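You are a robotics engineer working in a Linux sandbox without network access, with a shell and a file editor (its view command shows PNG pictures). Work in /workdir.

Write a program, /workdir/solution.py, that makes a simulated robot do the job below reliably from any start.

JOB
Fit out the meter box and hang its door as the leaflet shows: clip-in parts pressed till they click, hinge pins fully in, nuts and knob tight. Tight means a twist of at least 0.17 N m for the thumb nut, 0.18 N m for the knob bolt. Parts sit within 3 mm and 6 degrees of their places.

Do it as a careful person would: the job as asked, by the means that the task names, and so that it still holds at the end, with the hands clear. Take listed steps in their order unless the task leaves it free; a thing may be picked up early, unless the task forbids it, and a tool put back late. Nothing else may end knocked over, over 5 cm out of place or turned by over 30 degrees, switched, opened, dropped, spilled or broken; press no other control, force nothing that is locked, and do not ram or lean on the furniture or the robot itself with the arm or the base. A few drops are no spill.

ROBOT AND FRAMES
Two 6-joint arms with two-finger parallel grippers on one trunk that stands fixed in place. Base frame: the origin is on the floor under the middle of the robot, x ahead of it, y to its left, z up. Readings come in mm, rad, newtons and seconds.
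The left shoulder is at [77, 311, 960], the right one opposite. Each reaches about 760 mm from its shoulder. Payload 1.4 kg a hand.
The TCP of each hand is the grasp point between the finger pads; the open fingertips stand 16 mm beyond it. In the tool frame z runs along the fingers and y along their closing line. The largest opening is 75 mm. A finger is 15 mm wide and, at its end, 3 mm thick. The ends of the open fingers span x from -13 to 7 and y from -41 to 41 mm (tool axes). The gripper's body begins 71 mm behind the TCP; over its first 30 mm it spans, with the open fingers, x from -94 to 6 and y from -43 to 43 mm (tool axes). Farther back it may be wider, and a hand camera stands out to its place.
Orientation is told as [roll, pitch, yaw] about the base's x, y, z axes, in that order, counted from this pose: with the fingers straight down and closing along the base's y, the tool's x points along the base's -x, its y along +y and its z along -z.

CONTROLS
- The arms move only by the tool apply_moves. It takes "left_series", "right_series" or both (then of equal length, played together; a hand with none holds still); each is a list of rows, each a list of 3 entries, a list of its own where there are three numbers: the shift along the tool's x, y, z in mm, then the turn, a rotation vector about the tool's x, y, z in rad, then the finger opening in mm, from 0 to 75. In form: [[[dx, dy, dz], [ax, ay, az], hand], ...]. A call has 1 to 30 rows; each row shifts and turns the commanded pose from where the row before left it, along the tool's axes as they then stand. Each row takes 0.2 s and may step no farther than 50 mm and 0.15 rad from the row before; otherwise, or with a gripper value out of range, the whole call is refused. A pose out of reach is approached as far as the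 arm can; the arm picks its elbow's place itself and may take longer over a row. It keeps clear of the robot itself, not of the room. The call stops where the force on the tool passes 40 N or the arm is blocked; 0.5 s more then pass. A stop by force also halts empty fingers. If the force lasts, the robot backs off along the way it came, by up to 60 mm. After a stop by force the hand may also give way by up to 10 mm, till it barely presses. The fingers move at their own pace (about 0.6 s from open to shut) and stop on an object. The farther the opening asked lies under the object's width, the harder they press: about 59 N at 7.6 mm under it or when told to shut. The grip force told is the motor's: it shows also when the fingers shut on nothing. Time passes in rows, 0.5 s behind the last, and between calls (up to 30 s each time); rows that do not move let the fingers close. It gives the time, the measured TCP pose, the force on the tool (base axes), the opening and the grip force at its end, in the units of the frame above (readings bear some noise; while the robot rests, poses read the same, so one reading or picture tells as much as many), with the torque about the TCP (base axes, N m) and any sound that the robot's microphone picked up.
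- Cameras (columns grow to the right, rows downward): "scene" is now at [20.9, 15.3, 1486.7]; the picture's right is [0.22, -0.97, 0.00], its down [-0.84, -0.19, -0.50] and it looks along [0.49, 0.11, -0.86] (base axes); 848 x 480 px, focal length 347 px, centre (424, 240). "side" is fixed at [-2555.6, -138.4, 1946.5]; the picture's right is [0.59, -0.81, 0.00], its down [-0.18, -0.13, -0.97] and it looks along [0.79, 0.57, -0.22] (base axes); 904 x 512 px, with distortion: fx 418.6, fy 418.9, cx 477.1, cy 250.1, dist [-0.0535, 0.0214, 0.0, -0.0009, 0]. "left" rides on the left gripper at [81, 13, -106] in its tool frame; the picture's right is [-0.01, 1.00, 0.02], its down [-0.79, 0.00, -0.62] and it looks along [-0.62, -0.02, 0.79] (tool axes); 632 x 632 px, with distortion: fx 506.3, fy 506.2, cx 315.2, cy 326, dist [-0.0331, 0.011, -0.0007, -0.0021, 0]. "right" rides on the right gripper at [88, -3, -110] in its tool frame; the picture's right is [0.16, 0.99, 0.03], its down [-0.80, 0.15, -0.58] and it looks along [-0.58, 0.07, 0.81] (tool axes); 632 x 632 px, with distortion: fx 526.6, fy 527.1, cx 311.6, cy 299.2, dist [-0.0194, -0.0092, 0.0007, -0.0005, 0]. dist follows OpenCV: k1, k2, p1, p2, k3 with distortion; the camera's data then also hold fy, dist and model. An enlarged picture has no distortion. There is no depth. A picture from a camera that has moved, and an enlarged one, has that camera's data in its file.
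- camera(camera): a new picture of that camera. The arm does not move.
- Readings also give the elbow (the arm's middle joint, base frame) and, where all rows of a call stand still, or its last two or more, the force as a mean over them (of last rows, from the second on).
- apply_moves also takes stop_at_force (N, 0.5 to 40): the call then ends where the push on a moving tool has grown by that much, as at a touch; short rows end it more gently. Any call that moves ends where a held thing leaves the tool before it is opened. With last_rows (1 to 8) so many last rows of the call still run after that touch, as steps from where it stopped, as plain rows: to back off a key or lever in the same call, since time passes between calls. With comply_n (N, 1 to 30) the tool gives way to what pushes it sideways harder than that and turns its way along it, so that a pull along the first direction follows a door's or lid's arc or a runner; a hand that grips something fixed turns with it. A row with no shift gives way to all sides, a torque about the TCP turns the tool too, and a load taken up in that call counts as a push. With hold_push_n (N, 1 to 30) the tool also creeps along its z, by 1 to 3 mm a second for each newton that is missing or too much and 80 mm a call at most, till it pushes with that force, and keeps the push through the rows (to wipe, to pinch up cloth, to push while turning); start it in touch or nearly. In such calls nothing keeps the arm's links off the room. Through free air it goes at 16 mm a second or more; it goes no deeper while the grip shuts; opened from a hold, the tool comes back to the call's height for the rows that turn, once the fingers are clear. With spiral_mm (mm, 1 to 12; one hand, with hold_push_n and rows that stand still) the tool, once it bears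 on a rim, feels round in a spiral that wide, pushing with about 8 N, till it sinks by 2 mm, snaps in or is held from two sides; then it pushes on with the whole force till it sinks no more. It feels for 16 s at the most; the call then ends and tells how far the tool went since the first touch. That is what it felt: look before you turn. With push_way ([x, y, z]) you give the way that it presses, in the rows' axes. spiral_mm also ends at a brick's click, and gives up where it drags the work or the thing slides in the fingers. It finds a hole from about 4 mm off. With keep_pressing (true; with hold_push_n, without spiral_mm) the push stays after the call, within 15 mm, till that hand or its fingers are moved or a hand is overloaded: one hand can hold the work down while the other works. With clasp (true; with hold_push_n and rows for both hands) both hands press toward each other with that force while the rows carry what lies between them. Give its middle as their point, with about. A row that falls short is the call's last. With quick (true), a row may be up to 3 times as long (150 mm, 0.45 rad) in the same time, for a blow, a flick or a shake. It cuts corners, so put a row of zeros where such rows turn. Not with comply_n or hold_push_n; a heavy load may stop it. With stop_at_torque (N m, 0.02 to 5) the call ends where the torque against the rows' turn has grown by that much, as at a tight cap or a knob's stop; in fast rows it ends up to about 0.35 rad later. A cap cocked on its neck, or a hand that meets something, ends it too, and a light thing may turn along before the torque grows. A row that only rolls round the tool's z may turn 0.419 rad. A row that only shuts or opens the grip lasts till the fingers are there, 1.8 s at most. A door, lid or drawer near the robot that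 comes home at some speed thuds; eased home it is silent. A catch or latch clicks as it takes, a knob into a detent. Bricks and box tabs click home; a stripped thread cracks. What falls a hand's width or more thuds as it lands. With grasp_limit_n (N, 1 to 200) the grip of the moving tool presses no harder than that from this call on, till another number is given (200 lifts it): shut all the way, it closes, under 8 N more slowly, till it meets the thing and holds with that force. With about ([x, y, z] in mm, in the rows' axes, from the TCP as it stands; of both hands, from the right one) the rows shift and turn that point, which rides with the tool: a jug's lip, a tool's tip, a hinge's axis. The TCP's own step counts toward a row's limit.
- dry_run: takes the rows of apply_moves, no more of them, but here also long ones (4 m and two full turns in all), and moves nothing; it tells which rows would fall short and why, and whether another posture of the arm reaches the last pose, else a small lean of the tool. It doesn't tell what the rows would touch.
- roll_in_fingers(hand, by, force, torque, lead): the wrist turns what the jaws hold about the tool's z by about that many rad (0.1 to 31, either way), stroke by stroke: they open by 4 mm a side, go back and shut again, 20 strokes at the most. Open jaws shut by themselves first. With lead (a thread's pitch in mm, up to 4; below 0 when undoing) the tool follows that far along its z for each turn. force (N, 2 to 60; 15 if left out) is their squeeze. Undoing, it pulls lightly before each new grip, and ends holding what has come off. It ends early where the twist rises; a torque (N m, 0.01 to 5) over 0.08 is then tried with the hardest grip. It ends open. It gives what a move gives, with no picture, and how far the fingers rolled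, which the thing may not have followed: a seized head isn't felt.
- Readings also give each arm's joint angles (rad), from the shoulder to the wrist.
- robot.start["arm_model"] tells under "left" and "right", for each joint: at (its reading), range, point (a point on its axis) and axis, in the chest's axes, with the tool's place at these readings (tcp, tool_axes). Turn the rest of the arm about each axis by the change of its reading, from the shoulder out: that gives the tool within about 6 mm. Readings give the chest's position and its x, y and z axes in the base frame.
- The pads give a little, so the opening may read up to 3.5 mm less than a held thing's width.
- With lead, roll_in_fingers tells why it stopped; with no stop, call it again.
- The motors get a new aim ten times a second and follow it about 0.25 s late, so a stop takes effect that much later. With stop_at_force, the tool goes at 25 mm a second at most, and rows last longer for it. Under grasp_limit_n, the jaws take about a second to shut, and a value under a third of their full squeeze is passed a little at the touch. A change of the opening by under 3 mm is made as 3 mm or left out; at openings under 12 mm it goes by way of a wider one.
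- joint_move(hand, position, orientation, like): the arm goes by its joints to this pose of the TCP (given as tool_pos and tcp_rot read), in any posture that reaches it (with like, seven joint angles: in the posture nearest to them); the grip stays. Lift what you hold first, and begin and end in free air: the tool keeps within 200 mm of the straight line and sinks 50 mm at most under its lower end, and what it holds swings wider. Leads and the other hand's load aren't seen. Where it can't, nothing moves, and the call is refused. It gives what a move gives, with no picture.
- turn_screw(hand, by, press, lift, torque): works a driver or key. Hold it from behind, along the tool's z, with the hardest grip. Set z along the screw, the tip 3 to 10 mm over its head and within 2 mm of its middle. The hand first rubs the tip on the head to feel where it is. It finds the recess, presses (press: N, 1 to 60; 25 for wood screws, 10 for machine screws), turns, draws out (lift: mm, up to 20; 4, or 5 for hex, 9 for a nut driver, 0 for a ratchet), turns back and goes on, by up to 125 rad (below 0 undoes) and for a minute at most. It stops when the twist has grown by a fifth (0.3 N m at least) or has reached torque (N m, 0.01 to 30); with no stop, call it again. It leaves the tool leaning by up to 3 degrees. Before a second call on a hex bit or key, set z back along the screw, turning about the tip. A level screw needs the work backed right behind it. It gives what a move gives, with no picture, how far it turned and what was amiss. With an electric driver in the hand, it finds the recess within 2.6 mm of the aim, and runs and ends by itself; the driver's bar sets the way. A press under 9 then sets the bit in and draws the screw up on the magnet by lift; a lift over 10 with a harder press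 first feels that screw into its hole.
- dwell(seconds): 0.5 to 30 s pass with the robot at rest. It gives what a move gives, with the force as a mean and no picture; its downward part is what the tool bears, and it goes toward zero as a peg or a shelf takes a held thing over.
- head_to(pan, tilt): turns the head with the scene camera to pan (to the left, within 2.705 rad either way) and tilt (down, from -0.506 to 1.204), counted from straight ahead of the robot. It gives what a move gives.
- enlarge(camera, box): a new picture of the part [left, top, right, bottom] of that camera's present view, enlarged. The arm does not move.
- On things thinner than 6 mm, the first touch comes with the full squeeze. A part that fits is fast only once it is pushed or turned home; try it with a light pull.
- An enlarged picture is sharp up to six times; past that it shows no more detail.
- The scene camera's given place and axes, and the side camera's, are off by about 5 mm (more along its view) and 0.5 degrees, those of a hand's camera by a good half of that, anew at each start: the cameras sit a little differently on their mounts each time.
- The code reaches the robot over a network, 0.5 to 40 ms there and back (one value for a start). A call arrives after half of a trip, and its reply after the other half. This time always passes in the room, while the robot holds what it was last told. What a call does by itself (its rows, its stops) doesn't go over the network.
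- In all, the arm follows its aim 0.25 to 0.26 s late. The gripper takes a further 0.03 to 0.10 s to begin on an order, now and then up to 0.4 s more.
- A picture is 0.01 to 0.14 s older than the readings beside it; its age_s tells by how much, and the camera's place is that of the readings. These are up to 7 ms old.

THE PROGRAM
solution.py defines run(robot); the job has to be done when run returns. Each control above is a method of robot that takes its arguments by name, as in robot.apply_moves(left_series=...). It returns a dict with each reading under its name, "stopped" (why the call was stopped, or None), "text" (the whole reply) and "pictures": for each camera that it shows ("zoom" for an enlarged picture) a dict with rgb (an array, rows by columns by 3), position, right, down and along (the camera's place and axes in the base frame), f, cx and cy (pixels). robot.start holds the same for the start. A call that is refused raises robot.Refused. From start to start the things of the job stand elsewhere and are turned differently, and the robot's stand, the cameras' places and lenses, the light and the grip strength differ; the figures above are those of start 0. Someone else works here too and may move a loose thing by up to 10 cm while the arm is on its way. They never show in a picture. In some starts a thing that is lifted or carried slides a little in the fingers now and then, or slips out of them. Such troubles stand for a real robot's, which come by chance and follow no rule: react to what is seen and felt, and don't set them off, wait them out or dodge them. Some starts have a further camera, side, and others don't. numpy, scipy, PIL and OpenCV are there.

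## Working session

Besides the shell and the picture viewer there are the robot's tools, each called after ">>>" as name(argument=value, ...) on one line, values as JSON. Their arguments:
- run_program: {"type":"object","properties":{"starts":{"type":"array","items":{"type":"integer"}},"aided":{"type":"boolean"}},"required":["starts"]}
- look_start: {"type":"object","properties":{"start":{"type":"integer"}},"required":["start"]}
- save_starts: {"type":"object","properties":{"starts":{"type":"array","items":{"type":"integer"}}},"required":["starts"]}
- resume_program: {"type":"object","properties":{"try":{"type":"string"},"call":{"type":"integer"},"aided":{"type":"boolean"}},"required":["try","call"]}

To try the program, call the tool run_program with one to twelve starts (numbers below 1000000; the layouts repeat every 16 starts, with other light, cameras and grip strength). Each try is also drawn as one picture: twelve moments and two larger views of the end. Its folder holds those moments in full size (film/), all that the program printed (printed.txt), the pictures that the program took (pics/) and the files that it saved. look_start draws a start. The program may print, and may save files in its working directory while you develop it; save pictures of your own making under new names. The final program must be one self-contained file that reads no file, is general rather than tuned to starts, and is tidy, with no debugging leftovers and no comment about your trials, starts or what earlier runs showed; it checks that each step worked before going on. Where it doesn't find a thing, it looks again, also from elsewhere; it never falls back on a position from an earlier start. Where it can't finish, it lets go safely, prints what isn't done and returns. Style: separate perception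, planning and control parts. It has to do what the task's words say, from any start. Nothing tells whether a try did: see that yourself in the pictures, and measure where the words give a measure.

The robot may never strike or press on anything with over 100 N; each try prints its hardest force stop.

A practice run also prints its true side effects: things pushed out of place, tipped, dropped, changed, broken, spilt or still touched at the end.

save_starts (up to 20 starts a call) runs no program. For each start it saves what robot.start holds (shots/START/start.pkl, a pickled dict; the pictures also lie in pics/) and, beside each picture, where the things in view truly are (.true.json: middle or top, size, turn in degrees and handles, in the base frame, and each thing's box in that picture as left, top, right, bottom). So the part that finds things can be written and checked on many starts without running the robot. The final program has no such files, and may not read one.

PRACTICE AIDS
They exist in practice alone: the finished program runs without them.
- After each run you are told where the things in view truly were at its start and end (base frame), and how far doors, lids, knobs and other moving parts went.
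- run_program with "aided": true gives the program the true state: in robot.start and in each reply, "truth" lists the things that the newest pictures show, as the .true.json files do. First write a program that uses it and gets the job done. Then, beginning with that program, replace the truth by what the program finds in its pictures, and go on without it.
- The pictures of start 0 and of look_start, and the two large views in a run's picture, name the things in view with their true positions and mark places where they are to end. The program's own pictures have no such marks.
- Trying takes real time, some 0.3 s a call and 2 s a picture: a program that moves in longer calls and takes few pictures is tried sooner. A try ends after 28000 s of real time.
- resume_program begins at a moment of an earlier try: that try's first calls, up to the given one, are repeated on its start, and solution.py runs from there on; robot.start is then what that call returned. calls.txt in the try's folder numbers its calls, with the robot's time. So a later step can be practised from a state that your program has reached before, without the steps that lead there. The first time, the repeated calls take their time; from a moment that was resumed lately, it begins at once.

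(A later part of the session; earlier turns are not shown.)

```bash
cd /workdir && cat src/c_models.py src/e_recognise.py
```

```text
# ======================================================================================
# The kit's parts at full size (a kit is some percent larger or smaller as a whole).
# Each part's frame has the box's axes once it is fitted: x right, y back, z up.
# ======================================================================================

ALONG_X = pose(rotation=rot(Y * math.pi / 2))
BENCH_TOP, BOARD_TOP, FLOOR, RAIL_TOP, RIM = -25.8, -11.7, 2.3, 7.8, 59.9
BOARD_X, BOARD_Y, BENCH_HALF, BENCH_FRONT = (-459.6, 459.6), (-195.2, 154.4), 575.0, -231.0
STUDS = ((-92.0, -10.0), (92.0, -10.0))
CABLE_HOLES, EARTH_HOLE = ((-88.0, -67.0), (88.0, -67.0)), (-42.0, -67.0)
KNOB_HOLE, HINGE_Y, HINGE_Z, HINGE_END = (0.0, -83.0), 112.0, 62.0, 134.0
RACK = np.array([-381.8, -141.35, BOARD_TOP])
PINS_IN_RACK = [pose(RACK + (30.5, y, 21.8), rot(-Y * math.pi / 2)) for y in (-24, 24)]
KNOB_IN_RACK = pose(RACK + (59.0, 0.0, 12.2), rot(Z * math.pi / 8))
FUSE_BASES, BASE_FLOOR = ((30.8, 25.5), (62.8, 25.5), (94.8, 25.5)), 10.7
SWITCH_FRAME, METER_FRAME, LINK_FRAME = (-89.1, 26.5), (-29.05, 2.4), (36.75, -37.55)
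CUT_OUT, DOOR_TOP = (-29.0, 45.9), 13.55


def box_items():
    items = fence((0, 0), (260.8, 200.8), 1.6, (FLOOR, RIM), "steel") + [block(264, 204, (0, FLOOR), "steel")]
    items += [block(228.3, (y - 6.6, y + 6.6), (FLOOR, RAIL_TOP), "steel", weight=0.5) for y in (-10.1, 67.5)]
    items += [drum(2.9, (RAIL_TOP, 22.0), "steel", at, 12) for at in STUDS]
    items += [Mark(circle(8.3, FLOOR, at), "hole") for at in CABLE_HOLES]
    items += [Mark(circle(5.8, FLOOR, EARTH_HOLE), "hole"), Mark(circle(3.1, RIM + 0.2, KNOB_HOLE, 12), "hole"),
              block(22.2, (-100.4, -73.0), (53.0, RIM + 0.2), "steel")]
    for side, ends in itertools.product((-1, 1), ((92.0, 104.0), (122.0, HINGE_END))):
        items.append(drum(5.25, sorted(side * np.array(ends)), "steel", (-HINGE_Z, HINGE_Y), 16).moved(ALONG_X))
    return items


def board_items():
    items = [block(BOARD_X, BOARD_Y, (BENCH_TOP, BOARD_TOP), "wood")]
    for side in (-1, 1):
        for x, y in (((107, 151), (-108, -102)), ((132, 151), (-102, -81)), ((132, 151), (82, 110))):
            items.append(block(side * np.array(x), y, (BOARD_TOP, 7), "iron", weight=0))
    return items


def rack_items():
    items = [block((-42.8, 76.6), 83.5, (0, 7.7), "wood"), block((45, 73), 28, (7.7, 26.2), "wood")]
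    for y in (-24, 24):
        items += [block((-9, 23), (y - 9, y + 9), (7.7, 19.8), "wood"),
                  block((-9, 23), (y - 9, y - 2.4), (19.8, 24), "wood"),
                  block((-9, 23), (y + 2.4, y + 9), (19.8, 24), "wood"),
                  block((-28, -16.7), (y - 2.7, y + 2.7), (7.7, 16.3), "wood")]
    return [item.moved(pose(RACK)) for item in items]


def fuse_board_items():
    items = [block(240, 123, (0, 4.1), "brown", bevel=0.5)]
    items += [Mark(circle(3.55, 4.1, (x, -37.5), 12), "hole") for x, _ in STUDS]
    for at, size in ((SWITCH_FRAME, (18.7, 54.9)), (METER_FRAME, (52.7, 92.7)), (LINK_FRAME, (44.7, 16.8))):
        items += fence(at, size, 3.0, (4.1, 9.1), "black")
    for at in FUSE_BASES:
        items += fence(at, (14.55, 42.5), 4.85, (BASE_FLOOR, 19.0), "white")
        items.append(block(24.25, 52.2, (4.1, BASE_FLOOR), "white").moved(pose((*at, 0))))
    return items


def door_items():
    x, y = CUT_OUT
    items = [block(271.3, 211.3, (0, DOOR_TOP), "steel"), block(68, (-17, -7), (33, 41.5), "steel", bevel=1.5),
             Mark(rectangle((x - 23.75, x + 23.75), (y - 18.75, y + 18.75), DOOR_TOP), "hole"),
             Mark(rectangle((31.7, 88.6), (27.3, 64.4), DOOR_TOP), "yellow"),
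             Mark(circle(4.25, DOOR_TOP, KNOB_HOLE, 12), "hole")]
    for side in (-1, 1):
        strap = sorted((side * 105.2, side * 120.7))
        items += [block((side * 26, side * 34), (-17, -7), (DOOR_TOP, 33), "steel", bevel=1.0),
                  block(strap, (85.3, 107.5), (DOOR_TOP, DOOR_TOP + 1.6), "steel"),
                  drum(5.25, strap, "steel", (-13.0, HINGE_Y), 16).moved(ALONG_X)]
    return items


def meter_items():
    return [block(51.8, 92, (0, 7.9), "black", bevel=0.8), block(51.5, (-14.9, 46), (7.9, 34.3), "black", bevel=2.0),
            block(42.9, (-42.9, -20), (7.9, 18.2), "black", bevel=0.7),
            Mark(rectangle(44.5, (-14.3, 42.0), 34.3), "white"), Mark(rectangle(37.2, (19.8, 34.65), 34.3), "ink"),
            *(Mark(circle(3.0, 18.2, (x, -31.3), 12), "brass") for x in (-15, -5, 5, 15))]


def grommet_items(radius, colour):
    spigot, recess = radius - 5.0, radius - 6.5
    return [drum((spigot - 1.3, spigot), (0, 1.6), colour, weight=0.6), drum(spigot, (1.6, 5.5), colour, weight=0.6),
            drum(radius, (5.5, 14.0), colour), drum((radius, recess), (14.0, 17.0), colour, weight=0.6),
            Mark(circle(recess, 17.0), "hole", weight=0)]


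def nut_items():
    return [drum(7.0, (0, 6.0), "brass"), drum(11.6, (6.0, 16.0), "brass", sides=12),
            Mark(circle(3.1, 16.0), "hole"), Mark(circle(3.1, 0.0)[::-1], "hole")]


def carrier_items():
    return [block(14, 42, (0, 11.3), "white", bevel=0.6), block(14, 42, (11.3, 16.9), "ivory", bevel=1.5),
            block(11, 30, (16.9, 31), "white", bevel=2.6)]


def link_items():
    return [block(44, 15.8, (0, 8.2), "black", bevel=1.0), block(39.8, 11.2, (8.2, 19.1), "brass", bevel=0.5),
            *(Mark(circle(3.25, 19.1, (x, 0), 12), "screw") for x in (-13, 0, 13))]


def switch_items():
    return [block(17.9, 54, (0, 23.9), "white", bevel=0.7), block(17.9, 28, (23.9, 33.1), "white", bevel=0.7),
            block(12, 5.8, (33.1, 39), "red", bevel=1.0)]


def pin_items():
    return [drum((0.4, 2.0), (0, 4.5), "steel", sides=12), drum(2.0, (4.5, 43.5), "steel", sides=12),
            drum(5.5, (43.5, 61.0), "steel")]


def window_items():
    return [*fence((0, 0), (40, 30), 3.4, (0, 4.0), "black"), *fence((0, 0), (40, 30), 8.0, (4.0, 12.7), "black")]


def knob_items():
    return [drum(15.0, (20.0, 32.0), "grey", sides=8, smooth=False, bevel=0.5), drum(8.0, (14.0, 20.0), "grey"),
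            drum(2.8, (3.0, 14.0), "steel", sides=12), drum((1.2, 2.8), (0, 3.0), "steel", sides=12)]


BOX, BOARD, RACK_SHAPE = Shape(box_items(), 3.0), Shape(board_items(), 8.0), Shape(rack_items())
UP, DOWN, ON_X, ON_Y = [np.eye(3)], [rot(X * math.pi)], [rot(Y * math.pi / 2)], [rot(X * math.pi / 2)]


def bench_relief(home, bodies):
    """The relief of some bodies on the bench; `home` is the box as it first stood there."""
    void = home.world(rectangle(3000, (BENCH_FRONT - 800, BENCH_FRONT - 45), BENCH_TOP))
    return Relief(void[0, 2], void, bodies)


class Kind:
    """A sort of part.

    `colour` tells it from the bench, `rests` are the ways it can lie, `folds` counts the turns about z that
    leave it alike, `holds` are the pairs of faces to take it by, `weight` is in newtons, and `leans` are the
    angles by which it may tilt at a step in the ground.
    """

    def __init__(self, name, items, colour, rests, folds, holds, weight=0.2, leans=(0.3, 0.6, 0.9)):
        self.name, self.colour, self.rests, self.holds = name, colour, rests, holds
        self.weight, self.leans = weight, leans
        self.round, self.large = folds >= 8, Shape(items, 0).radius > 100
        self.shape = Shape(items, 3.0 if self.large else 1.5)
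        self.least_score = 0.3 if self.large else {"steel": 0.2, "grey": 0.23}.get(colour, 0.3)
        self.stands = rests[:2] if len(rests) > 1 and abs(rests[1][2, 2]) < 0.1 else rests[:1]
        self.alike = np.array([pose(rotation=rot(Z * 2 * math.pi * k / folds)) for k in range(folds)])


Hold = collections.namedtuple("Hold", "across up width length height middle")


def sides(across, width, length, z, at=(0, 0)):
    """A hold by two upright faces."""
    return Hold(across, Z, width, length, z[1] - z[0], np.array([*at, np.mean(z)]))


def ends(width, length, breadth):
    """A hold by top and bottom, for a part that lies on its side."""
    return Hold(Z, Y, width, length, breadth, width / 2 * Z)


CABLE_GROMMET = Kind("cable grommet", grommet_items(13.0, "black"), "black", UP + ON_X + DOWN, 24,
                     [sides(X, 25.7, 9, (5.5, 14)), ends(17, 11, 11)])
EARTH_GROMMET = Kind("earth grommet", grommet_items(10.6, "green"), "green", UP + ON_X + DOWN, 24,
                     [sides(X, 21.0, 9, (5.5, 14)), ends(17, 8, 8)])
FUSE_BOARD = Kind("fuse board", fuse_board_items(), "brown", UP, 1,
                  [sides(Y, 52.2, 24, (4.1, 19), FUSE_BASES[0]), sides(X, 4.85, 36, (11, 19), (21.1, 23)),
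                   sides(X, 36.85, 36, (11, 19), (37.1, 23))], 2.0, (0.12, 0.35))
NUT = Kind("thumb nut", nut_items(), "brass", UP + ON_X + DOWN, 12, [sides(X, 22.5, 9, (6, 16)), ends(16, 11, 11)])
CARRIER = Kind("fuse carrier", carrier_items(), "white", UP + ON_X + DOWN + ON_Y, 2,
               [sides(X, 11, 27, (18, 30)), sides(Y, 30, 9, (18, 30)), sides(Y, 42, 13, (0, 16)),
                sides(X, 14, 40, (0, 16)), ends(31, 8, 25)])
LINK = Kind("neutral link", link_items(), "brass", UP + ON_Y + DOWN, 2,
            [sides(Y, 11.2, 39, (8.2, 19)), sides(X, 39.8, 11, (8.2, 19)), ends(19.1, 39, 11)], 0.4)
SWITCH = Kind("main switch", switch_items(), "white", UP + ON_X + ON_Y, 2,
              [sides(X, 17.9, 28, (15, 33)), sides(Y, 54, 17, (8, 23.9)), sides(Y, 28, 17, (23.9, 33))], 0.5)
METER = Kind("electric meter", meter_items(), "black", UP + ON_X + [ON_X[0].T], 1,
             [sides(X, 51.5, 44, (12, 33), (0, 7)), sides(Y, 60.9, 44, (19, 33), (0, 15.5))], 1.5)
COVER = Kind("terminal cover", [block(48.6, 28.6, (0, 15.9), "yellow", bevel=0.6)], "yellow", UP + ON_Y, 2,
             [sides(X, 48.6, 28, (2, 15.9)), sides(Y, 28.6, 48, (2, 15.9))])
DOOR = Kind("case door", door_items(), "steel", UP, 1,
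            [sides(Y, 10, 50, (33, 41.5), (0, -12)), sides(X, 68, 10, (20, 41), (0, -12))], 4.5, (0.12, 0.3))
PIN = Kind("hinge pin", pin_items(), "steel", ON_X, 24, [sides(X, 10.9, 7, (43.5, 61))])
KNOB = Kind("knob bolt", knob_items(), "grey", DOWN + ON_X + UP + [rot(Y * 62 * DEG)], 8,
            [sides(X, 29.0, 11, (20, 32))], leans=(-0.15, 0.4, 0.8))
WINDOW = Kind("sight window", window_items(), "black", UP + DOWN, 2,
              [sides(X, 56, 45, (4, 12.7)), sides(Y, 46, 55, (4, 12.7))])


# ======================================================================================
# The gripper, in the tool's frame.
# ======================================================================================

FINGER_FRONT, FINGERTIP, PAD_MIDDLE = 6.0, 16.5, (0, 0, 9.0)
FINGER_SECTIONS = (  # z, x of the back edge, then the inner and outer face's distance from the opening
    (15.0, -6.2, -0.2, 2.55), (-11.5, -29.8, 0.7, 7.3), (-37.0, -54.3, 2.75, 17.9),
    (-51.0, -94.0, 4.0, 23.0), (-65.0, -94.0, 4.0, 24.0))


def finger_rings(opening, side):
    return [rectangle((back, FINGER_FRONT), (side * (opening / 2 + inner), side * (opening / 2 + outer)), z)
            for z, back, inner, outer in FINGER_SECTIONS]


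@functools.lru_cache(maxsize=64)
def gripper_shape(opening):
    """What the gripper hides from a camera, and the outline of its fingers."""
    items = [block((-88, 7), 120, (-85, -64), "dark", weight=0), drum(29, (-200, -85), "dark", (-44, 0), 8, weight=0)]
    for side in (-1, 1):
        rings = finger_rings(opening, side)
        items += [Piece(rings[k + 1], rings[k], "dark", weight=float(k < 2)) for k in range(4)]
    shape = Shape(items, 1.5)
    shape.smooth[:] = True
    return shape


@functools.lru_cache(maxsize=256)
def gripper_balls(opening, camera=(90, 0, -118)):
    """Balls (x, y, z, radius) that cover the gripper and its camera, for checking clearances."""
    balls = []
    for side in (-1, 1):
        rings = finger_rings(opening, side)
        rings[0][:, 2] = FINGERTIP
        for k, (step, radius) in enumerate(((3.5, 0.0), (6.5, 1.0), (12.0, 3.0), (16.0, 4.0))):
            for share in np.arange(0, 1, step / (rings[k][0, 2] - rings[k + 1][0, 2])):
                ring = rings[k] + share * (rings[k + 1] - rings[k])
                for a, b in zip(ring, np.roll(ring, -1, 0)):
                    count = math.ceil(norm(b - a) / (2 * step))
                    balls += [(*(a + (b - a) * i / count), radius) for i in range(count)]
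    balls += [(x, y, -75, 13) for x in (-80, -60, -40, -20, -2) for y in (-33, -11, 11, 33)]
    balls += [(-44, 0, z, 33) for z in (-100, -125, -150, -175)] + [(-78, 0, -95, 22), (*camera, 17)]
    balls += [(*(np.array([-15, 0, camera[2]]) * (1 - t) + np.array(camera) * t), 8) for t in np.arange(0.1, 1, 0.1)]
    return np.array(balls, float)


# ======================================================================================
# Perception, part 2: finding the loose parts by colour and outline.
# ======================================================================================

SMALL = 62.0
LOOK_ALIKE = {"black": ("black", "grey", "iron", "hole", "ink"), "grey": ("black", "grey", "iron", "hole", "ink", "steel"),
              "white": ("white", "ivory", "steel"), "steel": ("white", "ivory", "steel")}


def ramp(value, none, full):
    return np.clip((value - none) / (full - none), 0, 1)


def surroundings(values):
    """The median over a wide area round each pixel, for values between -3 and 3."""
    levels = np.clip(128 + 40 * values[::4, ::4], 0, 255).astype(np.uint8)
    return (cv2.resize(cv2.medianBlur(levels, 31), values.shape[::-1]).astype(np.float32) - 128) / 40


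def colour_maps(view, grey):
    """For each of the kit's colours, how well each pixel has it; `grey` is how steel looks."""
    red, green, blue = cv2.split(np.log((view.rgb + np.float32(8)) / (grey + 8).astype(np.float32)))
    redness, yellowness, light = red - green, green - blue, green - surroundings(green)
    tint, golden = np.hypot(redness, yellowness), yellowness - np.maximum(surroundings(yellowness), 0.25)
    glint = ramp(light, 0.25, 0.5) * ramp(green, 0.5, 0.7) * ramp(yellowness, 0.1, 0.2)
    maps = {"black": ramp(light, -0.25, -0.55) * ramp(tint, 0.28, 0.14),
            "grey": ramp(tint, 0.24, 0.13) * ramp(light, 0.4, 0.1),
            "white": ramp(tint, 0.2, 0.11) * ramp(green, -0.5, 0.2),
            "steel": ramp(tint, 0.2, 0.11) * ramp(green, -1.0, -0.3),
            "green": ramp(redness, -0.15, -0.35),
            "yellow": ramp(golden, 0.25, 0.5) * ramp(green, -0.6, 0.0),
            "brass": np.maximum(ramp(golden, 0.1, 0.3) * ramp(redness, -0.15, 0.0), glint),
            "brown": ramp(redness, 0.15, 0.28) * ramp(green, -0.25, -0.5)}
    return {**maps, "ivory": maps["white"], "iron": maps["black"]}


def silhouette(view, bodies):
    mask = np.zeros(view.size[::-1], np.uint8)
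    for _, corners in layers(bodies):
        paint(mask, view.project(corners), 1)
    return mask


Guess = collections.namedtuple("Guess", "score body leaning doubt")


def best_first(guesses):
    return sorted(guesses, key=lambda guess: -guess.score)


class Finder:
    """Looks for parts in one view; `home` is where the box first stood on the bench."""

    def __init__(self, view, box, home, grey):
        self.view, self.box, self.home, self.ground = view, box, home, None
        self.coarse, self.coarser = view.reduced(2), view.reduced(6)
        self.colours = colour_maps(self.coarse, grey)

    def find(self, kind, count, known, ground, earlier=(), traces=()):
        """The best guesses, new or earlier ones, for up to `count` parts of a kind that lie on a relief.

        `traces` are bodies at the places where such parts were last known to be, from which they may have fallen.
        """
        self.ground = ground
        fallen = [self._settled(body, -Z) for body in traces]
        fallen = [body for body in fallen if self.view.shows(self.view.project(body.middle))]
        spots = [*(body.world(kind.shape.centroid) for body in fallen), *self._spots(kind, 2 * count + 7, known)]
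        guesses = [guess for spot in spots for guess in self._guesses(kind, spot)]
        guesses = best_first(guesses)[:8 + 6 * count]
        guesses = [guess for guess in guesses if guess.score > 0.35 * guesses[0].score]
        guesses = [self.refine(kind, guess, known) for guess in guesses + [Guess(0, body, True, 0.04) for body in fallen]]
        found = []
        for guess in best_first([*guesses, *earlier]):
            if len(found) < count and self._covered(guess.body, [other.body for other in found]) < 0.3:
                found.append(guess)
        return found

    def refine(self, kind, guess, known):
        """Fits a guess to the sharp picture, keeping it on the ground."""
        body = guess.body
        turn = min(2.5 / body.radius, 0.14)
        lean = max(turn, 0.1 * (not kind.large)) if guess.leaning else 0.004
        near = [other for other in known if other.distance(body.middle) < body.radius + 40]
        stages = [(self.view, share * spread([1.5, 1.5, 0.5], [lean, lean, turn]), 40) for share in (1.0, 0.3)]
        if kind.large and guess.leaning:
            shares = (self.coarser, 1.0), (self.coarser, 0.6), (self.coarse, 0.4), (self.coarse, 0.3), (self.view, 0.15)
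            stages[:1] = [(view, share * spread(9, [0.12, 0.12, 0.07]), 200) for view, share in shares]
        for view, doubt, tries in stages:
            fit = align([view], [body], doubt, None, near, tries)
            body = self._settled(body.at(fit.motion @ body.pose), body.middle - self.view.eye)
        score = fit.score * self._size_credit(body) * self._colour_share(kind, body, near)
        return guess._replace(score=score - guess.doubt - 0.12 * self._topples(body), body=body)

    def recheck(self, kind, body, known):
        """The guess that a part is still where it was; this is taken as sure if it would be hidden there."""
        turn = min(1.5 / body.radius, 0.08)
        doubt = spread([2.0, 2.0, 0.5], 0) + spread(0, [turn, turn, 0.25 if kind.round else turn], body.pose)
        fit = align([self.view], [body], doubt, None, known, 60)
        score = fit.score * (0.8 + 0.3 * self._colour_share(kind, body.at(fit.motion @ body.pose)))
        spin = pose(rotation=rot(Z * (fit.twist[3:] @ body.pose[:3, 2]) * kind.round))
        return Guess(1.0 if fit.samples < 25 else score * ramp(norm(fit.twist[:3]), 12, 4), body.at(body.pose @ spin), False, 0)

    def _bench_mask(self, beyond):
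        """Which pixels of the coarse view show the board or the bench, up to some way beyond the board's back."""
        pixels = np.moveaxis(np.indices(self.coarser.size[::-1])[::-1], 0, -1)
        points = self.coarser.at_height(pixels.reshape(-1, 2), self.box.world((0, 0, BOARD_TOP))[2])
        mask = np.zeros(len(points), bool)
        for body, half, front in ((self.box, BOARD_X[1] + 15, BOARD_Y[0] - 15), (self.home, BENCH_HALF, BENCH_FRONT - 10)):
            x, y, _ = body.local(points).T
            mask |= (np.abs(x) < half) & (y > front) & (y < BOARD_Y[1] + beyond)
        for body in self.view.blockers:
            mask &= ~body.hides(points, self.view.eye)
        return cv2.resize(mask.reshape(pixels.shape[:2]).astype(np.float32), self.coarse.size.tolist())

    def _spots(self, kind, count, known):
        """Points just over the ground about which there is much of the kind's colour, and no known thing to account for it."""
        view, free = self.coarse, self._bench_mask(60 * kind.large)
        alike = LOOK_ALIKE.get(kind.colour, (kind.colour,))
        for item, corners in layers([body for body in known if body.radius > SMALL], True):
            if item.colour != "wood":
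                paint(free, view.project(corners), 0.3 * (item.colour not in alike))
        free *= 1 - cv2.dilate(silhouette(view, [body for body in known if body.radius <= SMALL]), None)
        middle = view.at_height(view.size * [0.5, 0.4], self.box.pose[2, 3])
        size = max(np.sort(kind.shape.high - kind.shape.low)[1] * self.box.scale * view.pixels_per_mm(middle), 10)
        amount = self.colours[kind.colour] * free
        amount = cv2.blur(cv2.blur(amount, (int(size),) * 2), (7, 7)) - 0.6 * cv2.blur(amount, (int(3 * size),) * 2)
        enough = max(0.04, 0.2 * amount.max())
        for _ in range(count):
            _, most, _, site = cv2.minMaxLoc(amount)
            if most > enough:
                ray = view.at_height(np.array(site, float), self.ground.bench + np.arange(110, 5, -2.0)[:, None])
                yield ray[np.argmax(ray[:, 2] < np.maximum(self.ground.height(ray, -6), self.ground.bench) + 9)]
                cv2.circle(amount, site, int(0.7 * size), 0.0, -1)

    def _guesses(self, kind, spot):
        """The likeliest few ways in which a part might lie at a spot."""
        view, radius = self.coarser if kind.large else self.coarse, kind.shape.radius * self.box.scale

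        def attempt(middle, rotation, reach, leaning, doubt):
            body = Body(kind.shape, pose(middle - rotation @ kind.shape.centroid * self.box.scale, rotation), self.box.scale)
            score, body = slide(view, body, math.ceil(reach * view.pixels_per_mm(spot)))
            return Guess(score * self._size_credit(body) - doubt / 2, body, leaning, doubt)

        guesses = best_first(attempt(spot, rotation, 5 + 0.3 * radius, leaning, doubt)
                             for rotation, leaning, doubt in self._attitudes(kind, spot, radius))
        best = [guess for guess in guesses if not guess.leaning][:5]
        for guess in [guess for guess in guesses if guess.leaning][:3]:
            for turn in itertools.product((0.25, 0.25, 0.12), (X, -X, Y, -Y, Z, -Z)):
                rotation = rot(turn[0] * turn[1] * (0.2 if kind.large else 1)) @ guess.body.pose[:3, :3]
                guess = best_first([guess, attempt(guess.body.world(kind.shape.centroid), rotation, 3, True, guess.doubt)])[0]
            best.append(guess)
        return [guess._replace(score=guess.score * self._colour_share(kind, guess.body)) for guess in best]

    def _attitudes(self, kind, spot, radius):
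        """Each way of lying flat, and of leaning where the ground has a step, with how unlikely it is."""
        ring = circle(1.0, 0.0, sides=48)
        heights = self.ground.height(spot + (radius + 12) * ring)
        axis = cross(unit((heights - heights.mean()) @ ring), Z)
        leans = (0.0, *kind.leans) if np.ptp(heights) > 5 else (0.0,)
        steps = 2 * round(min(max(0.9 * radius, 18), 72) / 2)
        for lean, (rank, rest) in itertools.product(leans, enumerate(kind.rests)):
            folds = len(kind.alike) if abs(rest[2, 2]) > 0.9 else 1
            doubt = 0.04 * (lean != 0) + 0.06 * (rank > 1 and not kind.round)
            count = 1 if folds >= 12 else max(math.ceil(steps / folds), 5)
            for turn in np.linspace(0, 2 * math.pi / folds, count, endpoint=False):
                yield rot(lean * axis) @ rot(turn * Z) @ rest, lean != 0, doubt

    def _settled(self, body, ray):
        """The body moved along a ray to the lowest place where it is not sunk in the ground."""
        points = body.world(body.shape.points[thin_out(len(body.shape.points), 300)])
        shifts = np.arange(body.corners[:, 2].min() - self.ground.bench, -110, -0.5)[:, None] * ray / -ray[2]
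        moved = points + shifts[:, None]
        sunk = (self.ground.height(moved, -2) - moved[..., 2]).max(1)
        first = np.argmax(sunk < 0.5)
        return body.at(shifted(body.pose, shifts[first] + np.clip(sunk[first], 0, 0.5) * ray / ray[2]))

    def _topples(self, body):
        """From 0, where the body's middle lies over what bears it, to 1, where it lies well outside."""
        points = body.world(body.shape.points)
        gaps = points[:, 2] - self.ground.height(points, 2)
        feet = cv2.convexHull(points[gaps < max(gaps.min(), 0) + 2, :2].astype(np.float32))
        return float(ramp(-cv2.pointPolygonTest(feet, body.world(body.shape.centroid)[:2].tolist(), True), 1, 3))

    def _size_credit(self, body):
        """Favours a guess that accounts for more of the picture."""
        _, width, length = np.sort(body.shape.high - body.shape.low) * body.scale * self.view.pixels_per_mm(body.middle)
        return min(self.view.area(body) / (width * length), 1.0) ** 0.3

    def _patch(self, body):
        """The window of the coarse view round a body, and its corner."""
        pixels = self.coarse.project(body.corners)
        low = np.clip(pixels.min(0) - 6, 0, self.coarse.size - 2).astype(int)
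        high = np.clip(pixels.max(0) + 7, low + 1, self.coarse.size).astype(int)
        return (slice(low[1], high[1]), slice(low[0], high[0])), low

    def _colour_share(self, kind, body, others=()):
        """How well the colours bear a guess out: right ones inside, others round it, shade in holes, no second part."""
        window, corner = self._patch(body)
        names, light = ["outside", "any", "hole", *self.colours], self.coarse.rgb[window][..., 1] + 8.0
        labels = np.zeros(light.shape, np.uint8)
        for item, corners in layers([body], True):
            if isinstance(item, Piece) or body.pose[:3, :3] @ item.normal @ (self.view.eye - corners[0]) > 0:
                paint(labels, self.coarse.project(corners) - corner, names.index(item.colour) if item.colour in names else 1)
        right = sum(self.colours[names[k]][window][labels == k].sum() for k in np.unique(labels) if k > 2)
        ring = (cv2.dilate(labels, None, iterations=4) > 0) & (cv2.dilate(labels, None) == 0)
        spill = self.colours[kind.colour][window][ring].sum() / max(ring.sum(), 1)
        glare = light[labels == 2].mean() / light[labels > 0].mean() if kind.round and (labels == 2).any() else 0
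        taken = self._covered(body, [other for other in others if other.radius <= SMALL])
        return float(ramp(right / max((labels > 2).sum(), 1), 0, 0.65) * (1 - 0.7 * spill) * ramp(taken, 0.7, 0.25)
                     * (1 - 0.4 * ramp(glare, 0.98, 1.12)))

    def _covered(self, body, others):
        if not others:
            return 0.0
        own = silhouette(self.coarse, [body])
        return np.count_nonzero(own & silhouette(self.coarse, others)) / max(np.count_nonzero(own), 1)
```

```bash
cd /workdir && for s in 27 30 31 32; do echo "== $s"; cut -c1-110 runs/046_start$s/printed.txt | awk '{k=$3 $4 $5 $6 $7 $8; if(k==p){c++} else {if(c)print "   x" c; c=0; print}; p=k}' | head -60; done
```

```text
== 27
[85 187s] TROUBLE DROP fuse carrier from [ 495. -141.  792.]
[237 388s] TROUBLE DROP cable grommet from [310. 298. 823.]
[271 423s] TROUBLE a pose is out of reach
[299 452s] TROUBLE the cable grommet is no longer where it was
[358 527s] TROUBLE DROP cable grommet from [425. 104. 845.]
[381 550s] TROUBLE the cable grommet is no longer where it was
   x11
[615 742s] FAILED cable grommet
[649 781s] TROUBLE DROP earth grommet from [305. 181. 841.]
[785 956s] TROUBLE the fuse board does not enter its seat
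[876 1055s] TROUBLE DROP thumb nut from [445. 244. 827.]
[960 1167s] TROUBLE DROP fuse carrier from [376.  -2. 874.]
[1057 1311s] TROUBLE DROP fuse carrier from [477.  22. 874.]
[1077 1319s] TROUBLE no grasp takes the fuse carrier to its place
   x11
[1257 1319s] FAILED fuse carrier
[1340 1481s] TROUBLE DROP main switch from [ 453. -235.  797.]
[1529 1706s] TROUBLE the main switch does not enter its seat
[1646 1891s] TROUBLE DROP terminal cover from [467. 191. 823.]
[1667 1898s] TROUBLE no grasp takes the terminal cover to its place
   x11
[1847 1898s] FAILED terminal cover
[1973 2112s] TROUBLE the hinge pin stands out of its seat
[2136 2315s] home off [-29.  -3.] 1.3 3577s real 415s cpu
== 30
[78 167s] TROUBLE DROP thumb nut from [453. -45. 806.]
[314 645s] TROUBLE left hand out of reach, approached as far as the arm can: row 3 (row 3: the arm would meet 
[357 742s] TROUBLE DROP cable grommet from [361. 142. 836.]
[413 848s] TROUBLE left hand out of reach, approached as far as the arm can: row 3 (row 3: the arm would meet 
[486 999s] TROUBLE DROP cable grommet from [ 432. -113.  802.]
[541 1103s] TROUBLE left hand out of reach, approached as far as the arm can: row 3 (row 3: the arm would meet
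[682 1351s] TROUBLE no thumb nut is to be seen
[739 1459s] TROUBLE left hand out of reach, approached as far as the arm can: row 3 (row 3: the arm would meet
[769 1534s] TROUBLE no thumb nut is to be seen
[824 1638s] TROUBLE left hand out of reach, approached as far as the arm can: row 3 (row 3: the arm would meet
[854 1714s] TROUBLE no thumb nut is to be seen
[909 1818s] TROUBLE left hand out of reach, approached as far as the arm can: row 3 (row 3: the arm would meet
[939 1894s] TROUBLE no thumb nut is to be seen
[995 1999s] TROUBLE left hand out of reach, approached as far as the arm can: row 3 (row 3: the arm would meet
[1025 2076s] TROUBLE no thumb nut is to be seen
[1080 2179s] TROUBLE left hand out of reach, approached as far as the arm can: row 3 (row 3: the arm would mee
[1110 2255s] TROUBLE no thumb nut is to be seen
[1166 2360s] TROUBLE left hand out of reach, approached as far as the arm can: row 3 (row 3: the arm would mee
[1196 2436s] TROUBLE no thumb nut is to be seen
[1251 2540s] TROUBLE left hand out of reach, approached as far as the arm can: row 3 (row 3: the arm would mee
[1281 2615s] TROUBLE no thumb nut is to be seen
[1336 2719s] TROUBLE left hand out of reach, approached as far as the arm can: row 3 (row 3: the arm would mee
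[1366 2795s] TROUBLE no thumb nut is to be seen
[1422 2899s] TROUBLE left hand out of reach, approached as far as the arm can: row 3 (row 3: the arm would mee
[1452 2976s] TROUBLE no thumb nut is to be seen
[1507 3079s] TROUBLE left hand out of reach, approached as far as the arm can: row 3 (row 3: the arm would mee
[1537 3156s] TROUBLE no thumb nut is to be seen
[1593 3260s] TROUBLE left hand out of reach, approached as far as the arm can: row 3 (row 3: the arm would mee
[1623 3337s] TROUBLE no thumb nut is to be seen
   x1
[1623 3337s] FAILED thumb nut
[1678 3441s] TROUBLE left hand out of reach, approached as far as the arm can: row 3 (row 3: the arm would mee
[1775 3632s] TROUBLE DROP fuse carrier from [ 428. -448.  832.]
[1830 3737s] TROUBLE left hand out of reach, approached as far as the arm can: row 3 (row 3: the arm would mee
[1970 4012s] TROUBLE DROP main switch from [465. 184. 874.]
[2024 4117s] TROUBLE left hand out of reach, approached as far as the arm can: row 3 (row 3: the arm would mee
[2113 4288s] TROUBLE DROP electric meter from [ 510. -254.  857.]
[2167 4393s] TROUBLE left hand out of reach, approached as far as the arm can: row 3 (row 3: the arm would mee
[2206 4485s] TROUBLE stopped in row 6 (right hand): the held thing left the tool; the commanded pose is now th
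[2261 4592s] TROUBLE left hand out of reach, approached as far as the arm can: row 3 (row 3: the arm would mee
[2298 4682s] TROUBLE stopped in row 6 (right hand): the held thing left the tool; the commanded pose is now th
[2353 4788s] TROUBLE left hand out of reach, approached as far as the arm can: row 3 (row 3: the arm would mee
[2518 5056s] TROUBLE the hinge pin is not seen in its seat
[2619 5260s] TROUBLE a pose is out of reach
[2705 5438s] TROUBLE the hinge pin is no longer where it was
[2882 5840s] TROUBLE no hinge pin is to be seen
   x2
[3195 6605s] TROUBLE left hand out of reach, approached as far as the arm can: row 8 (row 8: the arm would mee
[3268 6817s] TROUBLE no hinge pin is to be seen
   x1
[3453 7264s] TROUBLE left hand out of reach, approached as far as the arm can: row 8 (row 8: the arm would mee
[3526 7480s] TROUBLE no hinge pin is to be seen
[3581 7581s] TROUBLE left hand out of reach, approached as far as the arm can: row 8 (row 8: the arm would mee
[3612 7654s] TROUBLE the hinge pin is no longer where it was
[3667 7764s] TROUBLE left hand out of reach, approached as far as the arm can: row 9 (row 9: the arm would mee
[3740 7975s] TROUBLE no hinge pin is to be seen
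[3796 8075s] TROUBLE left hand out of reach, approached as far as the arm can: row 9 (row 9: the arm would mee
[3826 8147s] TROUBLE the hinge pin is no longer where it was
[3881 8247s] TROUBLE left hand out of reach, approached as far as the arm can: row 9 (row 9: the arm would mee
[3912 8321s] TROUBLE the hinge pin is no longer where it was
== 31
[171 284s] TROUBLE DROP cable grommet from [405. 159. 874.]
[227 346s] TROUBLE the cable grommet is no longer where it was
[251 365s] TROUBLE left hand out of reach, approached as far as the arm can: row 10 (row 10: the arm would mee
   x1
[261 384s] TROUBLE right hand out of reach, approached as far as the arm can: row 3 (row 3: the arm would meet
   x1
[276 421s] NO ROOM cable grommet
[278 426s] TROUBLE the cable grommet is no longer where it was
[302 447s] TROUBLE left hand out of reach, approached as far as the arm can: row 11 (row 11: the arm would mee
[312 473s] TROUBLE right hand out of reach, approached as far as the arm can: row 4 (row 4: the arm would meet
[353 583s] NO ROOM cable grommet
[355 591s] TROUBLE the cable grommet is no longer where it was
   x3
[491 797s] TROUBLE no grasp takes the cable grommet to its place
[516 818s] TROUBLE left hand out of reach, approached as far as the arm can: row 10 (row 10: the arm would mee
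[522 830s] TROUBLE right hand out of reach, approached as far as the arm can: row 3 (row 3: the arm would meet
[550 909s] TROUBLE the cable grommet is no longer where it was
[575 931s] TROUBLE left hand out of reach, approached as far as the arm can: row 10 (row 10: the arm would mee
[585 957s] TROUBLE right hand out of reach, approached as far as the arm can: row 3 (row 3: the arm would meet
[601 1000s] TROUBLE the cable grommet is no longer where it was
[625 1020s] TROUBLE left hand out of reach, approached as far as the arm can: row 10 (row 10: the arm would me
[635 1045s] TROUBLE right hand out of reach, approached as far as the arm can: row 3 (row 3: the arm would mee
[648 1080s] TROUBLE the cable grommet is no longer where it was
[672 1100s] TROUBLE left hand out of reach, approached as far as the arm can: row 10 (row 10: the arm would me
[682 1125s] TROUBLE right hand out of reach, approached as far as the arm can: row 3 (row 3: the arm would mee
[696 1161s] TROUBLE the cable grommet is no longer where it was
   x2
[722 1184s] FAILED cable grommet
[746 1204s] TROUBLE left hand out of reach, approached as far as the arm can: row 10 (row 10: the arm would me
[761 1239s] TROUBLE DROP earth grommet from [337.  52. 845.]
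[785 1259s] TROUBLE left hand out of reach, approached as far as the arm can: row 10 (row 10: the arm would me
[879 1410s] TROUBLE DROP thumb nut from [472. -20. 863.]
[904 1432s] TROUBLE left hand out of reach, approached as far as the arm can: row 10 (row 10: the arm would me
[914 1460s] TROUBLE right hand out of reach, approached as far as the arm can: row 3 (row 3: the arm would mee
[1002 1623s] TROUBLE DROP fuse carrier from [ 354. -132.  794.]
[1025 1644s] NO ROOM fuse carrier
[1059 1697s] TROUBLE DROP fuse carrier from [ 371. -221.  826.]
[1114 1774s] TROUBLE stopped in row 3 (right hand): the force on the tool passed its limit at 40 N (the readin
[1262 1980s] TROUBLE DROP terminal cover from [ 449. -218.  868.]
[1334 2088s] TROUBLE DROP case door from [492.  67. 888.]
[1348 2095s] TROUBLE the box is not seen where it should be
   x11
[1468 2095s] FAILED case door
[1480 2095s] TROUBLE the box is not seen where it should be
   x12
[1660 2243s] TROUBLE DROP hinge pin from [598. -99. 903.]
[1676 2256s] TROUBLE the box is not seen where it should be
   x11
[1796 2256s] FAILED hinge pin
[1808 2256s] TROUBLE the box is not seen where it should be
   x12
[1950 2352s] TROUBLE DROP knob bolt from [329. 390. 845.]
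[1964 2358s] TROUBLE the box is not seen where it should be
   x11
[2084 2358s] FAILED knob bolt
[2096 2358s] TROUBLE the box is not seen where it should be
   x12
[2237 2458s] TROUBLE DROP sight window from [521. 105. 858.]
[2252 2466s] TROUBLE the box is not seen where it should be
   x11
== 32
[77 163s] TROUBLE DROP thumb nut from [314. -54. 813.]
[477 935s] TROUBLE DROP thumb nut from [401. -67. 861.]
[592 1168s] TROUBLE no thumb nut is to be seen
   x12
[1603 3252s] FAILED thumb nut
[1751 3545s] TROUBLE DROP fuse carrier from [519. -80. 863.]
[1911 3854s] TROUBLE stopped in row 5 (right hand): the held thing left the tool; the commanded pose is now th
[2235 4384s] TROUBLE the hinge pin does not enter its seat
[2239 4389s] TROUBLE DROP hinge pin from [518. 246. 812.]
[2381 4650s] TROUBLE the hinge pin is no longer where it was
   x12
[3380 6901s] FAILED hinge pin
[3645 7432s] home off [-12.  -8.] -0.3 6576s real 801s cpu
```

```bash
cd /workdir/tools && cat l.sh; W=130 ./l.sh 046_start30 2480 2525; echo; W=130 ./l.sh 046_start27 1940 2010 'sight'
```

```text
#!/bin/bash
awk -v a=$2 -v b=$3 '{n=substr($1,2)+0; if(n>=a&&n<=b) print}' /workdir/runs/$1/log.txt | grep -v "${4:-XXXX}" | sed 's/ [0-9]*s\]/]/; s/  */ /g; s/\[ /[/g' | cut -c1-${W:-130}
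[2481] sight 0.53 n224 [0.9 -0.7 0.6] [0.1 -0.3 0. ]
[2481] load 0.48 n105 [0.4 -0.1 -0.8] [-0.1 0. 0.2] w 9.5
[2481] off [-49.2 0.1 -0.1] [-0.2 -0.1 -0.1] lean 50
[2483] sight 0.54 n226 [-0. -0.8 -0.2] [0.1 -0.2 0. ]
[2483] load 0.51 n95 [-0.4 0.2 0.5] [-3. 0.2 -1.6] w 9.5
[2483] off [-42.8 0.6 -0.5] [-0.2 -0.2 0.5] lean 50
[2483] misfit 42.8 [-0.5 -0.5]
[2485] sight 0.54 n224 [-0.3 0.3 -1.1] [0.1 -0.1 0. ]
[2485] load 0.49 n105 [0.5 -0.2 -0.9] [-0.3 0. -0. ] w 9.5
[2485] off [-50.9 0.1 -0.5] [-0.2 0.2 0.2] lean 49
[2487] sight 0.54 n216 [0.6 -0.9 0.4] [0. -0.2 0.1]
[2487] load 0.50 n95 [-0.3 0.2 0.3] [-3.5 0.3 -2. ] w 9.5
[2487] off [-42.7 -0.8 -2.4] [-0.4 -0.1 0.5] lean 49
[2487] misfit 42.7 [0.4 -2.7]
[2489] sight 0.55 n232 [-0.1 0.4 -0.5] [0.1 -0.2 0. ]
[2489] load 0.41 n106 [0.1 -0. -0.2] [-0.6 0. -1.3] w 9.5
[2489] off [-49.6 -0.7 2.1] [0.1 0.4 -0.5] lean 49
[2491] sight 0.54 n216 [0.6 -0.9 0.4] [0. -0.1 0.1]
[2491] load 0.50 n94 [0. 0.2 0.3] [-3.8 0.3 -1.6] w 9.5
[2491] off [-42.6 -1.1 -2.7] [-0.6 -0.4 0.7] lean 49
[2491] misfit 42.7 [0.6 -3.2]
[2493] sight 0.54 n231 [-0.4 0.4 -1.1] [0.1 -0. 0.1]
[2493] load 0.34 n107 [-0.5 0.2 0.5] [3. -0.2 1.4] w 9.5
[2493] off [-51.1 -0.7 1.9] [0.1 0.4 -0.4] lean 49
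[2495] sight 0.52 n214 [0.9 -0.5 0.9] [0. -0.1 0.1]
[2495] load 0.51 n94 [-0. 0.1 0.5] [-2.9 0.2 -1. ] w 9.5
[2495] off [-42.4 -0.5 -0.8] [-0.5 -0.6 0.5] lean 49
[2495] misfit 42.5 [0.5 -1.3]
[2497] sight 0.54 n226 [-0.2 0.5 -0.6] [0.1 -0.1 0.1]
[2497] load 0.34 n106 [1.2 -0.2 -2. ] [1.1 -0.1 0.9] w 9.5
[2497] off [-51.3 3.1 3.6] [0.3 -0.2 0.2] lean 49
[2499] sight 0.54 n225 [0.5 -1.3 0.4] [0. -0.2 0. ]
[2499] load 0.55 n94 [-0.3 0.2 0.4] [-1.8 0.1 -0.9] w 9.5
[2499] off [-42.3 0.1 0.6] [-0.5 -0.8 0.3] lean 49
[2499] misfit 42.4 [0.1 0.2]
[2501] sight 0.55 n230 [-0.5 0.1 0.2] [-0. -0.1 0. ]
[2501] load 0.35 n105 [0.9 -0.1 -1.6] [1.4 -0.1 1. ] w 9.5
[2501] off [-50.2 0.3 6.4] [0.4 0.2 -0.2] lean 48
[2503] sight 0.54 n230 [0.4 -0.4 -0.3] [0.1 -0.2 0. ]
[2503] load 0.44 n109 [-2. 0.3 1. ] [-3.6 0.3 -2.8] w 9.5
[2503] off [-42.2 -0.1 2.7] [-0.2 0.3 -0.1] lean 48
[2503] misfit 42.3 [0.7 2.8]
[2505] sight 0.54 n225 [0.1 0.5 -0.6] [0.1 -0. 0.1]
[2505] load 0.41 n109 [-0.8 0.2 1.1] [-1.7 0.1 -1.1] w 9.5
[2505] off [-53. -0.3 1.5] [-0. 0.1 0.1] lean 49
[2507] sight 0.53 n224 [0.3 -0.9 0.2] [0. -0.1 0. ]
[2507] load 0.43 n101 [0.3 0. 1.3] [-6.5 0.3 -3.7] w 9.5
[2507] off [-42.2 -0.2 1.5] [-0.2 -0.6 0.5] lean 49
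[2507] misfit 42.2 [0.7 1. ]
[2509] sight 0.56 n216 [-0.1 0.1 -0.5] [0.1 -0. 0. ]
[2509] load 0.46 n100 [-0.2 0.1 0.7] [-3.5 0.3 -1.4] w 9.5
[2509] off [-49.4 1.5 -3.7] [-0.4 -0.3 0.3] lean 48
[2511] sight 0.54 n192 [0.5 0.1 -0.1] [0.1 -0.2 0.1]
[2511] load 0.49 n58 [-0.4 -0.1 0.5] [6.8 -0.6 4.2] w 9.5
[2511] off [-19.5 -0.8 0.8] [0.3 -0.8 -1.2] lean 49
[2511] misfit 19.6 [0.3 0.3]
[2512] push 6 [0.6 -0.5 -0.7] [5.3, 6.4, -0.6]
[2513] sight 0.55 n175 [0.2 -1. 0.6] [-0.1 -0.1 0. ]
[2513] load 0.24 n24 [0.3 -1. -0.4] [-1.2 0.1 -0.6] w 9.5
[2513] off [-0.6 0.5 -0.6] [0.4 -0.4 -0.1] lean 49
[2513] misfit 0.6 [-0.8 -0.6]
[2518] sight 0.58 n171 [-0.8 0.2 -0.6] [0.1 0. 0. ]
[2518] depth hinge pin False 0.17 n46 [0.3 1.8 0. ] [-0. -0.6 -0. ]
[2518] TROUBLE the hinge pin is not seen in its seat
[2518] _run_code:88 <module>:75 run:2819 <lambda>:2777 persist:2479 carry_out:2520 fit:2549 bed_down:2630 inspect:2637 
[2518] SAVED 4622s real 500s cpu

[1942] home [1. -1.1 0.3]
[1943] part hinge pin 0.39 n129 [0.5 -0.7 -0.4] [-0.4 -0.6 -0.5]
[1946] load 0.38 n110 [-0.4 0.5 -1.1] [-1.8 -1.1 0.1] w 9.0
[1946] pick hinge pin right 10.3 reads 9.0 lean 16 grip 51.4 tip [-0.4 -0.1 50.7] plan [0. 0. 49.3]
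[1948] load 0.42 n111 [-0.1 0.1 0.3] [-0.4 -0.1 -0.6] w 9.0
[1948] off [-0.2 0.9 24.7] [-0.5 -0.1 -0.4] lean 75
[1950] load 0.40 n111 [-0.1 0.1 0. ] [-0.2 -0. -0.5] w 9.0
[1950] off [18.2 -0.8 -3.2] [-0.7 -0.1 -0.2] lean 75
[1952] load 0.38 n111 [0.2 -0. -0.1] [-0.2 -0. -0.7] w 9.0
[1952] off [45.8 -2.6 -4.4] [-0.5 -0.2 -0.2] lean 75
[1954] load 0.38 n84 [-2.2 0.1 -0.7] [-0.3 0.1 2.2] w 9.0
[1954] off [29.9 -5.1 -4.6] [-0.7 -0.1 0.7] lean 75
[1954] misfit 30.0 [-0.1 -6.6]
[1956] load 0.28 n116 [-3.2 0.5 0.1] [-0.3 0. 2.7] w 9.0
[1956] off [50.9 -0.3 -4.5] [-0.5 -0.2 -0.2] lean 75
[1958] load 0.38 n102 [0.1 0. -0.1] [-0.2 -0. -0.7] w 9.0
[1958] off [40.2 0.7 -3.1] [-0.5 0.1 -0.5] lean 75
[1958] misfit 40.3 [2.6 -1.9]
[1960] load 0.41 n111 [-0.1 0.1 0.1] [-0.1 -0. -0.6] w 9.0
[1960] off [49.1 2.1 3. ] [-0. 0.1 -0.3] lean 76
[1962] load 0.35 n113 [-2.9 0.4 -0.3] [-0.7 -0.1 2.1] w 9.0
[1962] off [40.3 -0.2 -3.8] [-0.8 0. -0.4] lean 75
[1962] misfit 40.3 [2.4 -3. ]
[1964] load 0.42 n111 [-0.2 0.1 0.1] [-0.1 -0. -0.6] w 9.0
[1964] off [50.4 2.2 3.8] [0. -0.1 -0.2] lean 76
[1966] load 0.37 n92 [-4.2 1.1 0.5] [-0.1 0.1 -0.9] w 9.0
[1966] off [25.8 -4.2 1.1] [-0.3 -0.2 1.5] lean 76
[1966] misfit 25.9 [-3.2 -1.6]
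[1967] push 6 [-1.4 1.2 0.8] [-3.4, -8.7, 2.1]
[1968] load 0.49 n27 [-0.4 -0. -0.2] [-0.8 -0. -2.9] w 9.0
[1968] off [0.6 -1.5 0.7] [-0. 0.1 0.1] lean 76
[1968] misfit 0.6 [-1.5 -0.5]
[1973] depth hinge pin True 0.36 n37 [0. -2.6 -0.8] [-0.1 0.8 -0. ]
[1973] TROUBLE the hinge pin stands out of its seat
[1973] _run_code:88 <module>:75 run:2819 <lambda>:2777 persist:2479 carry_out:2520 fit:2549 bed_down:2630 inspect:2639 
[1973] SAVED 3197s real 398s cpu
[1983] jig 0.47 n676 [-0.5 -0.7 0. ] [0. 0. -0.] [470.28 160.35 769.89 -1.43 0.94]
[1995] recheck cable grommet [233. 417. 758.] 0.47 0.45 n165 [-0.4 -0.8 -0. ] [0.8 0.1 0.1]
[1995] find cable grommet [(0.47, array([233., 417., 758.]))]
[1995] find cable grommet [(0.47, array([233., 417., 758.]))]
[1995] survey missing []
[1997] part hinge pin 0.58 n44 [-0.6 0.8 0.4] [0.1 -0.1 -1.3]
[2002] home [-1.2 -0.3 -1.4]
[2003] part hinge pin 0.57 n43 [0.1 0.2 -0.1] [0.9 -0.5 0.1]
[2007] home [-1.4 1.8 0.1]
[2008] part hinge pin 0.62 n43 [0. 0.1 0. ] [0.6 -0.4 0.1]
```

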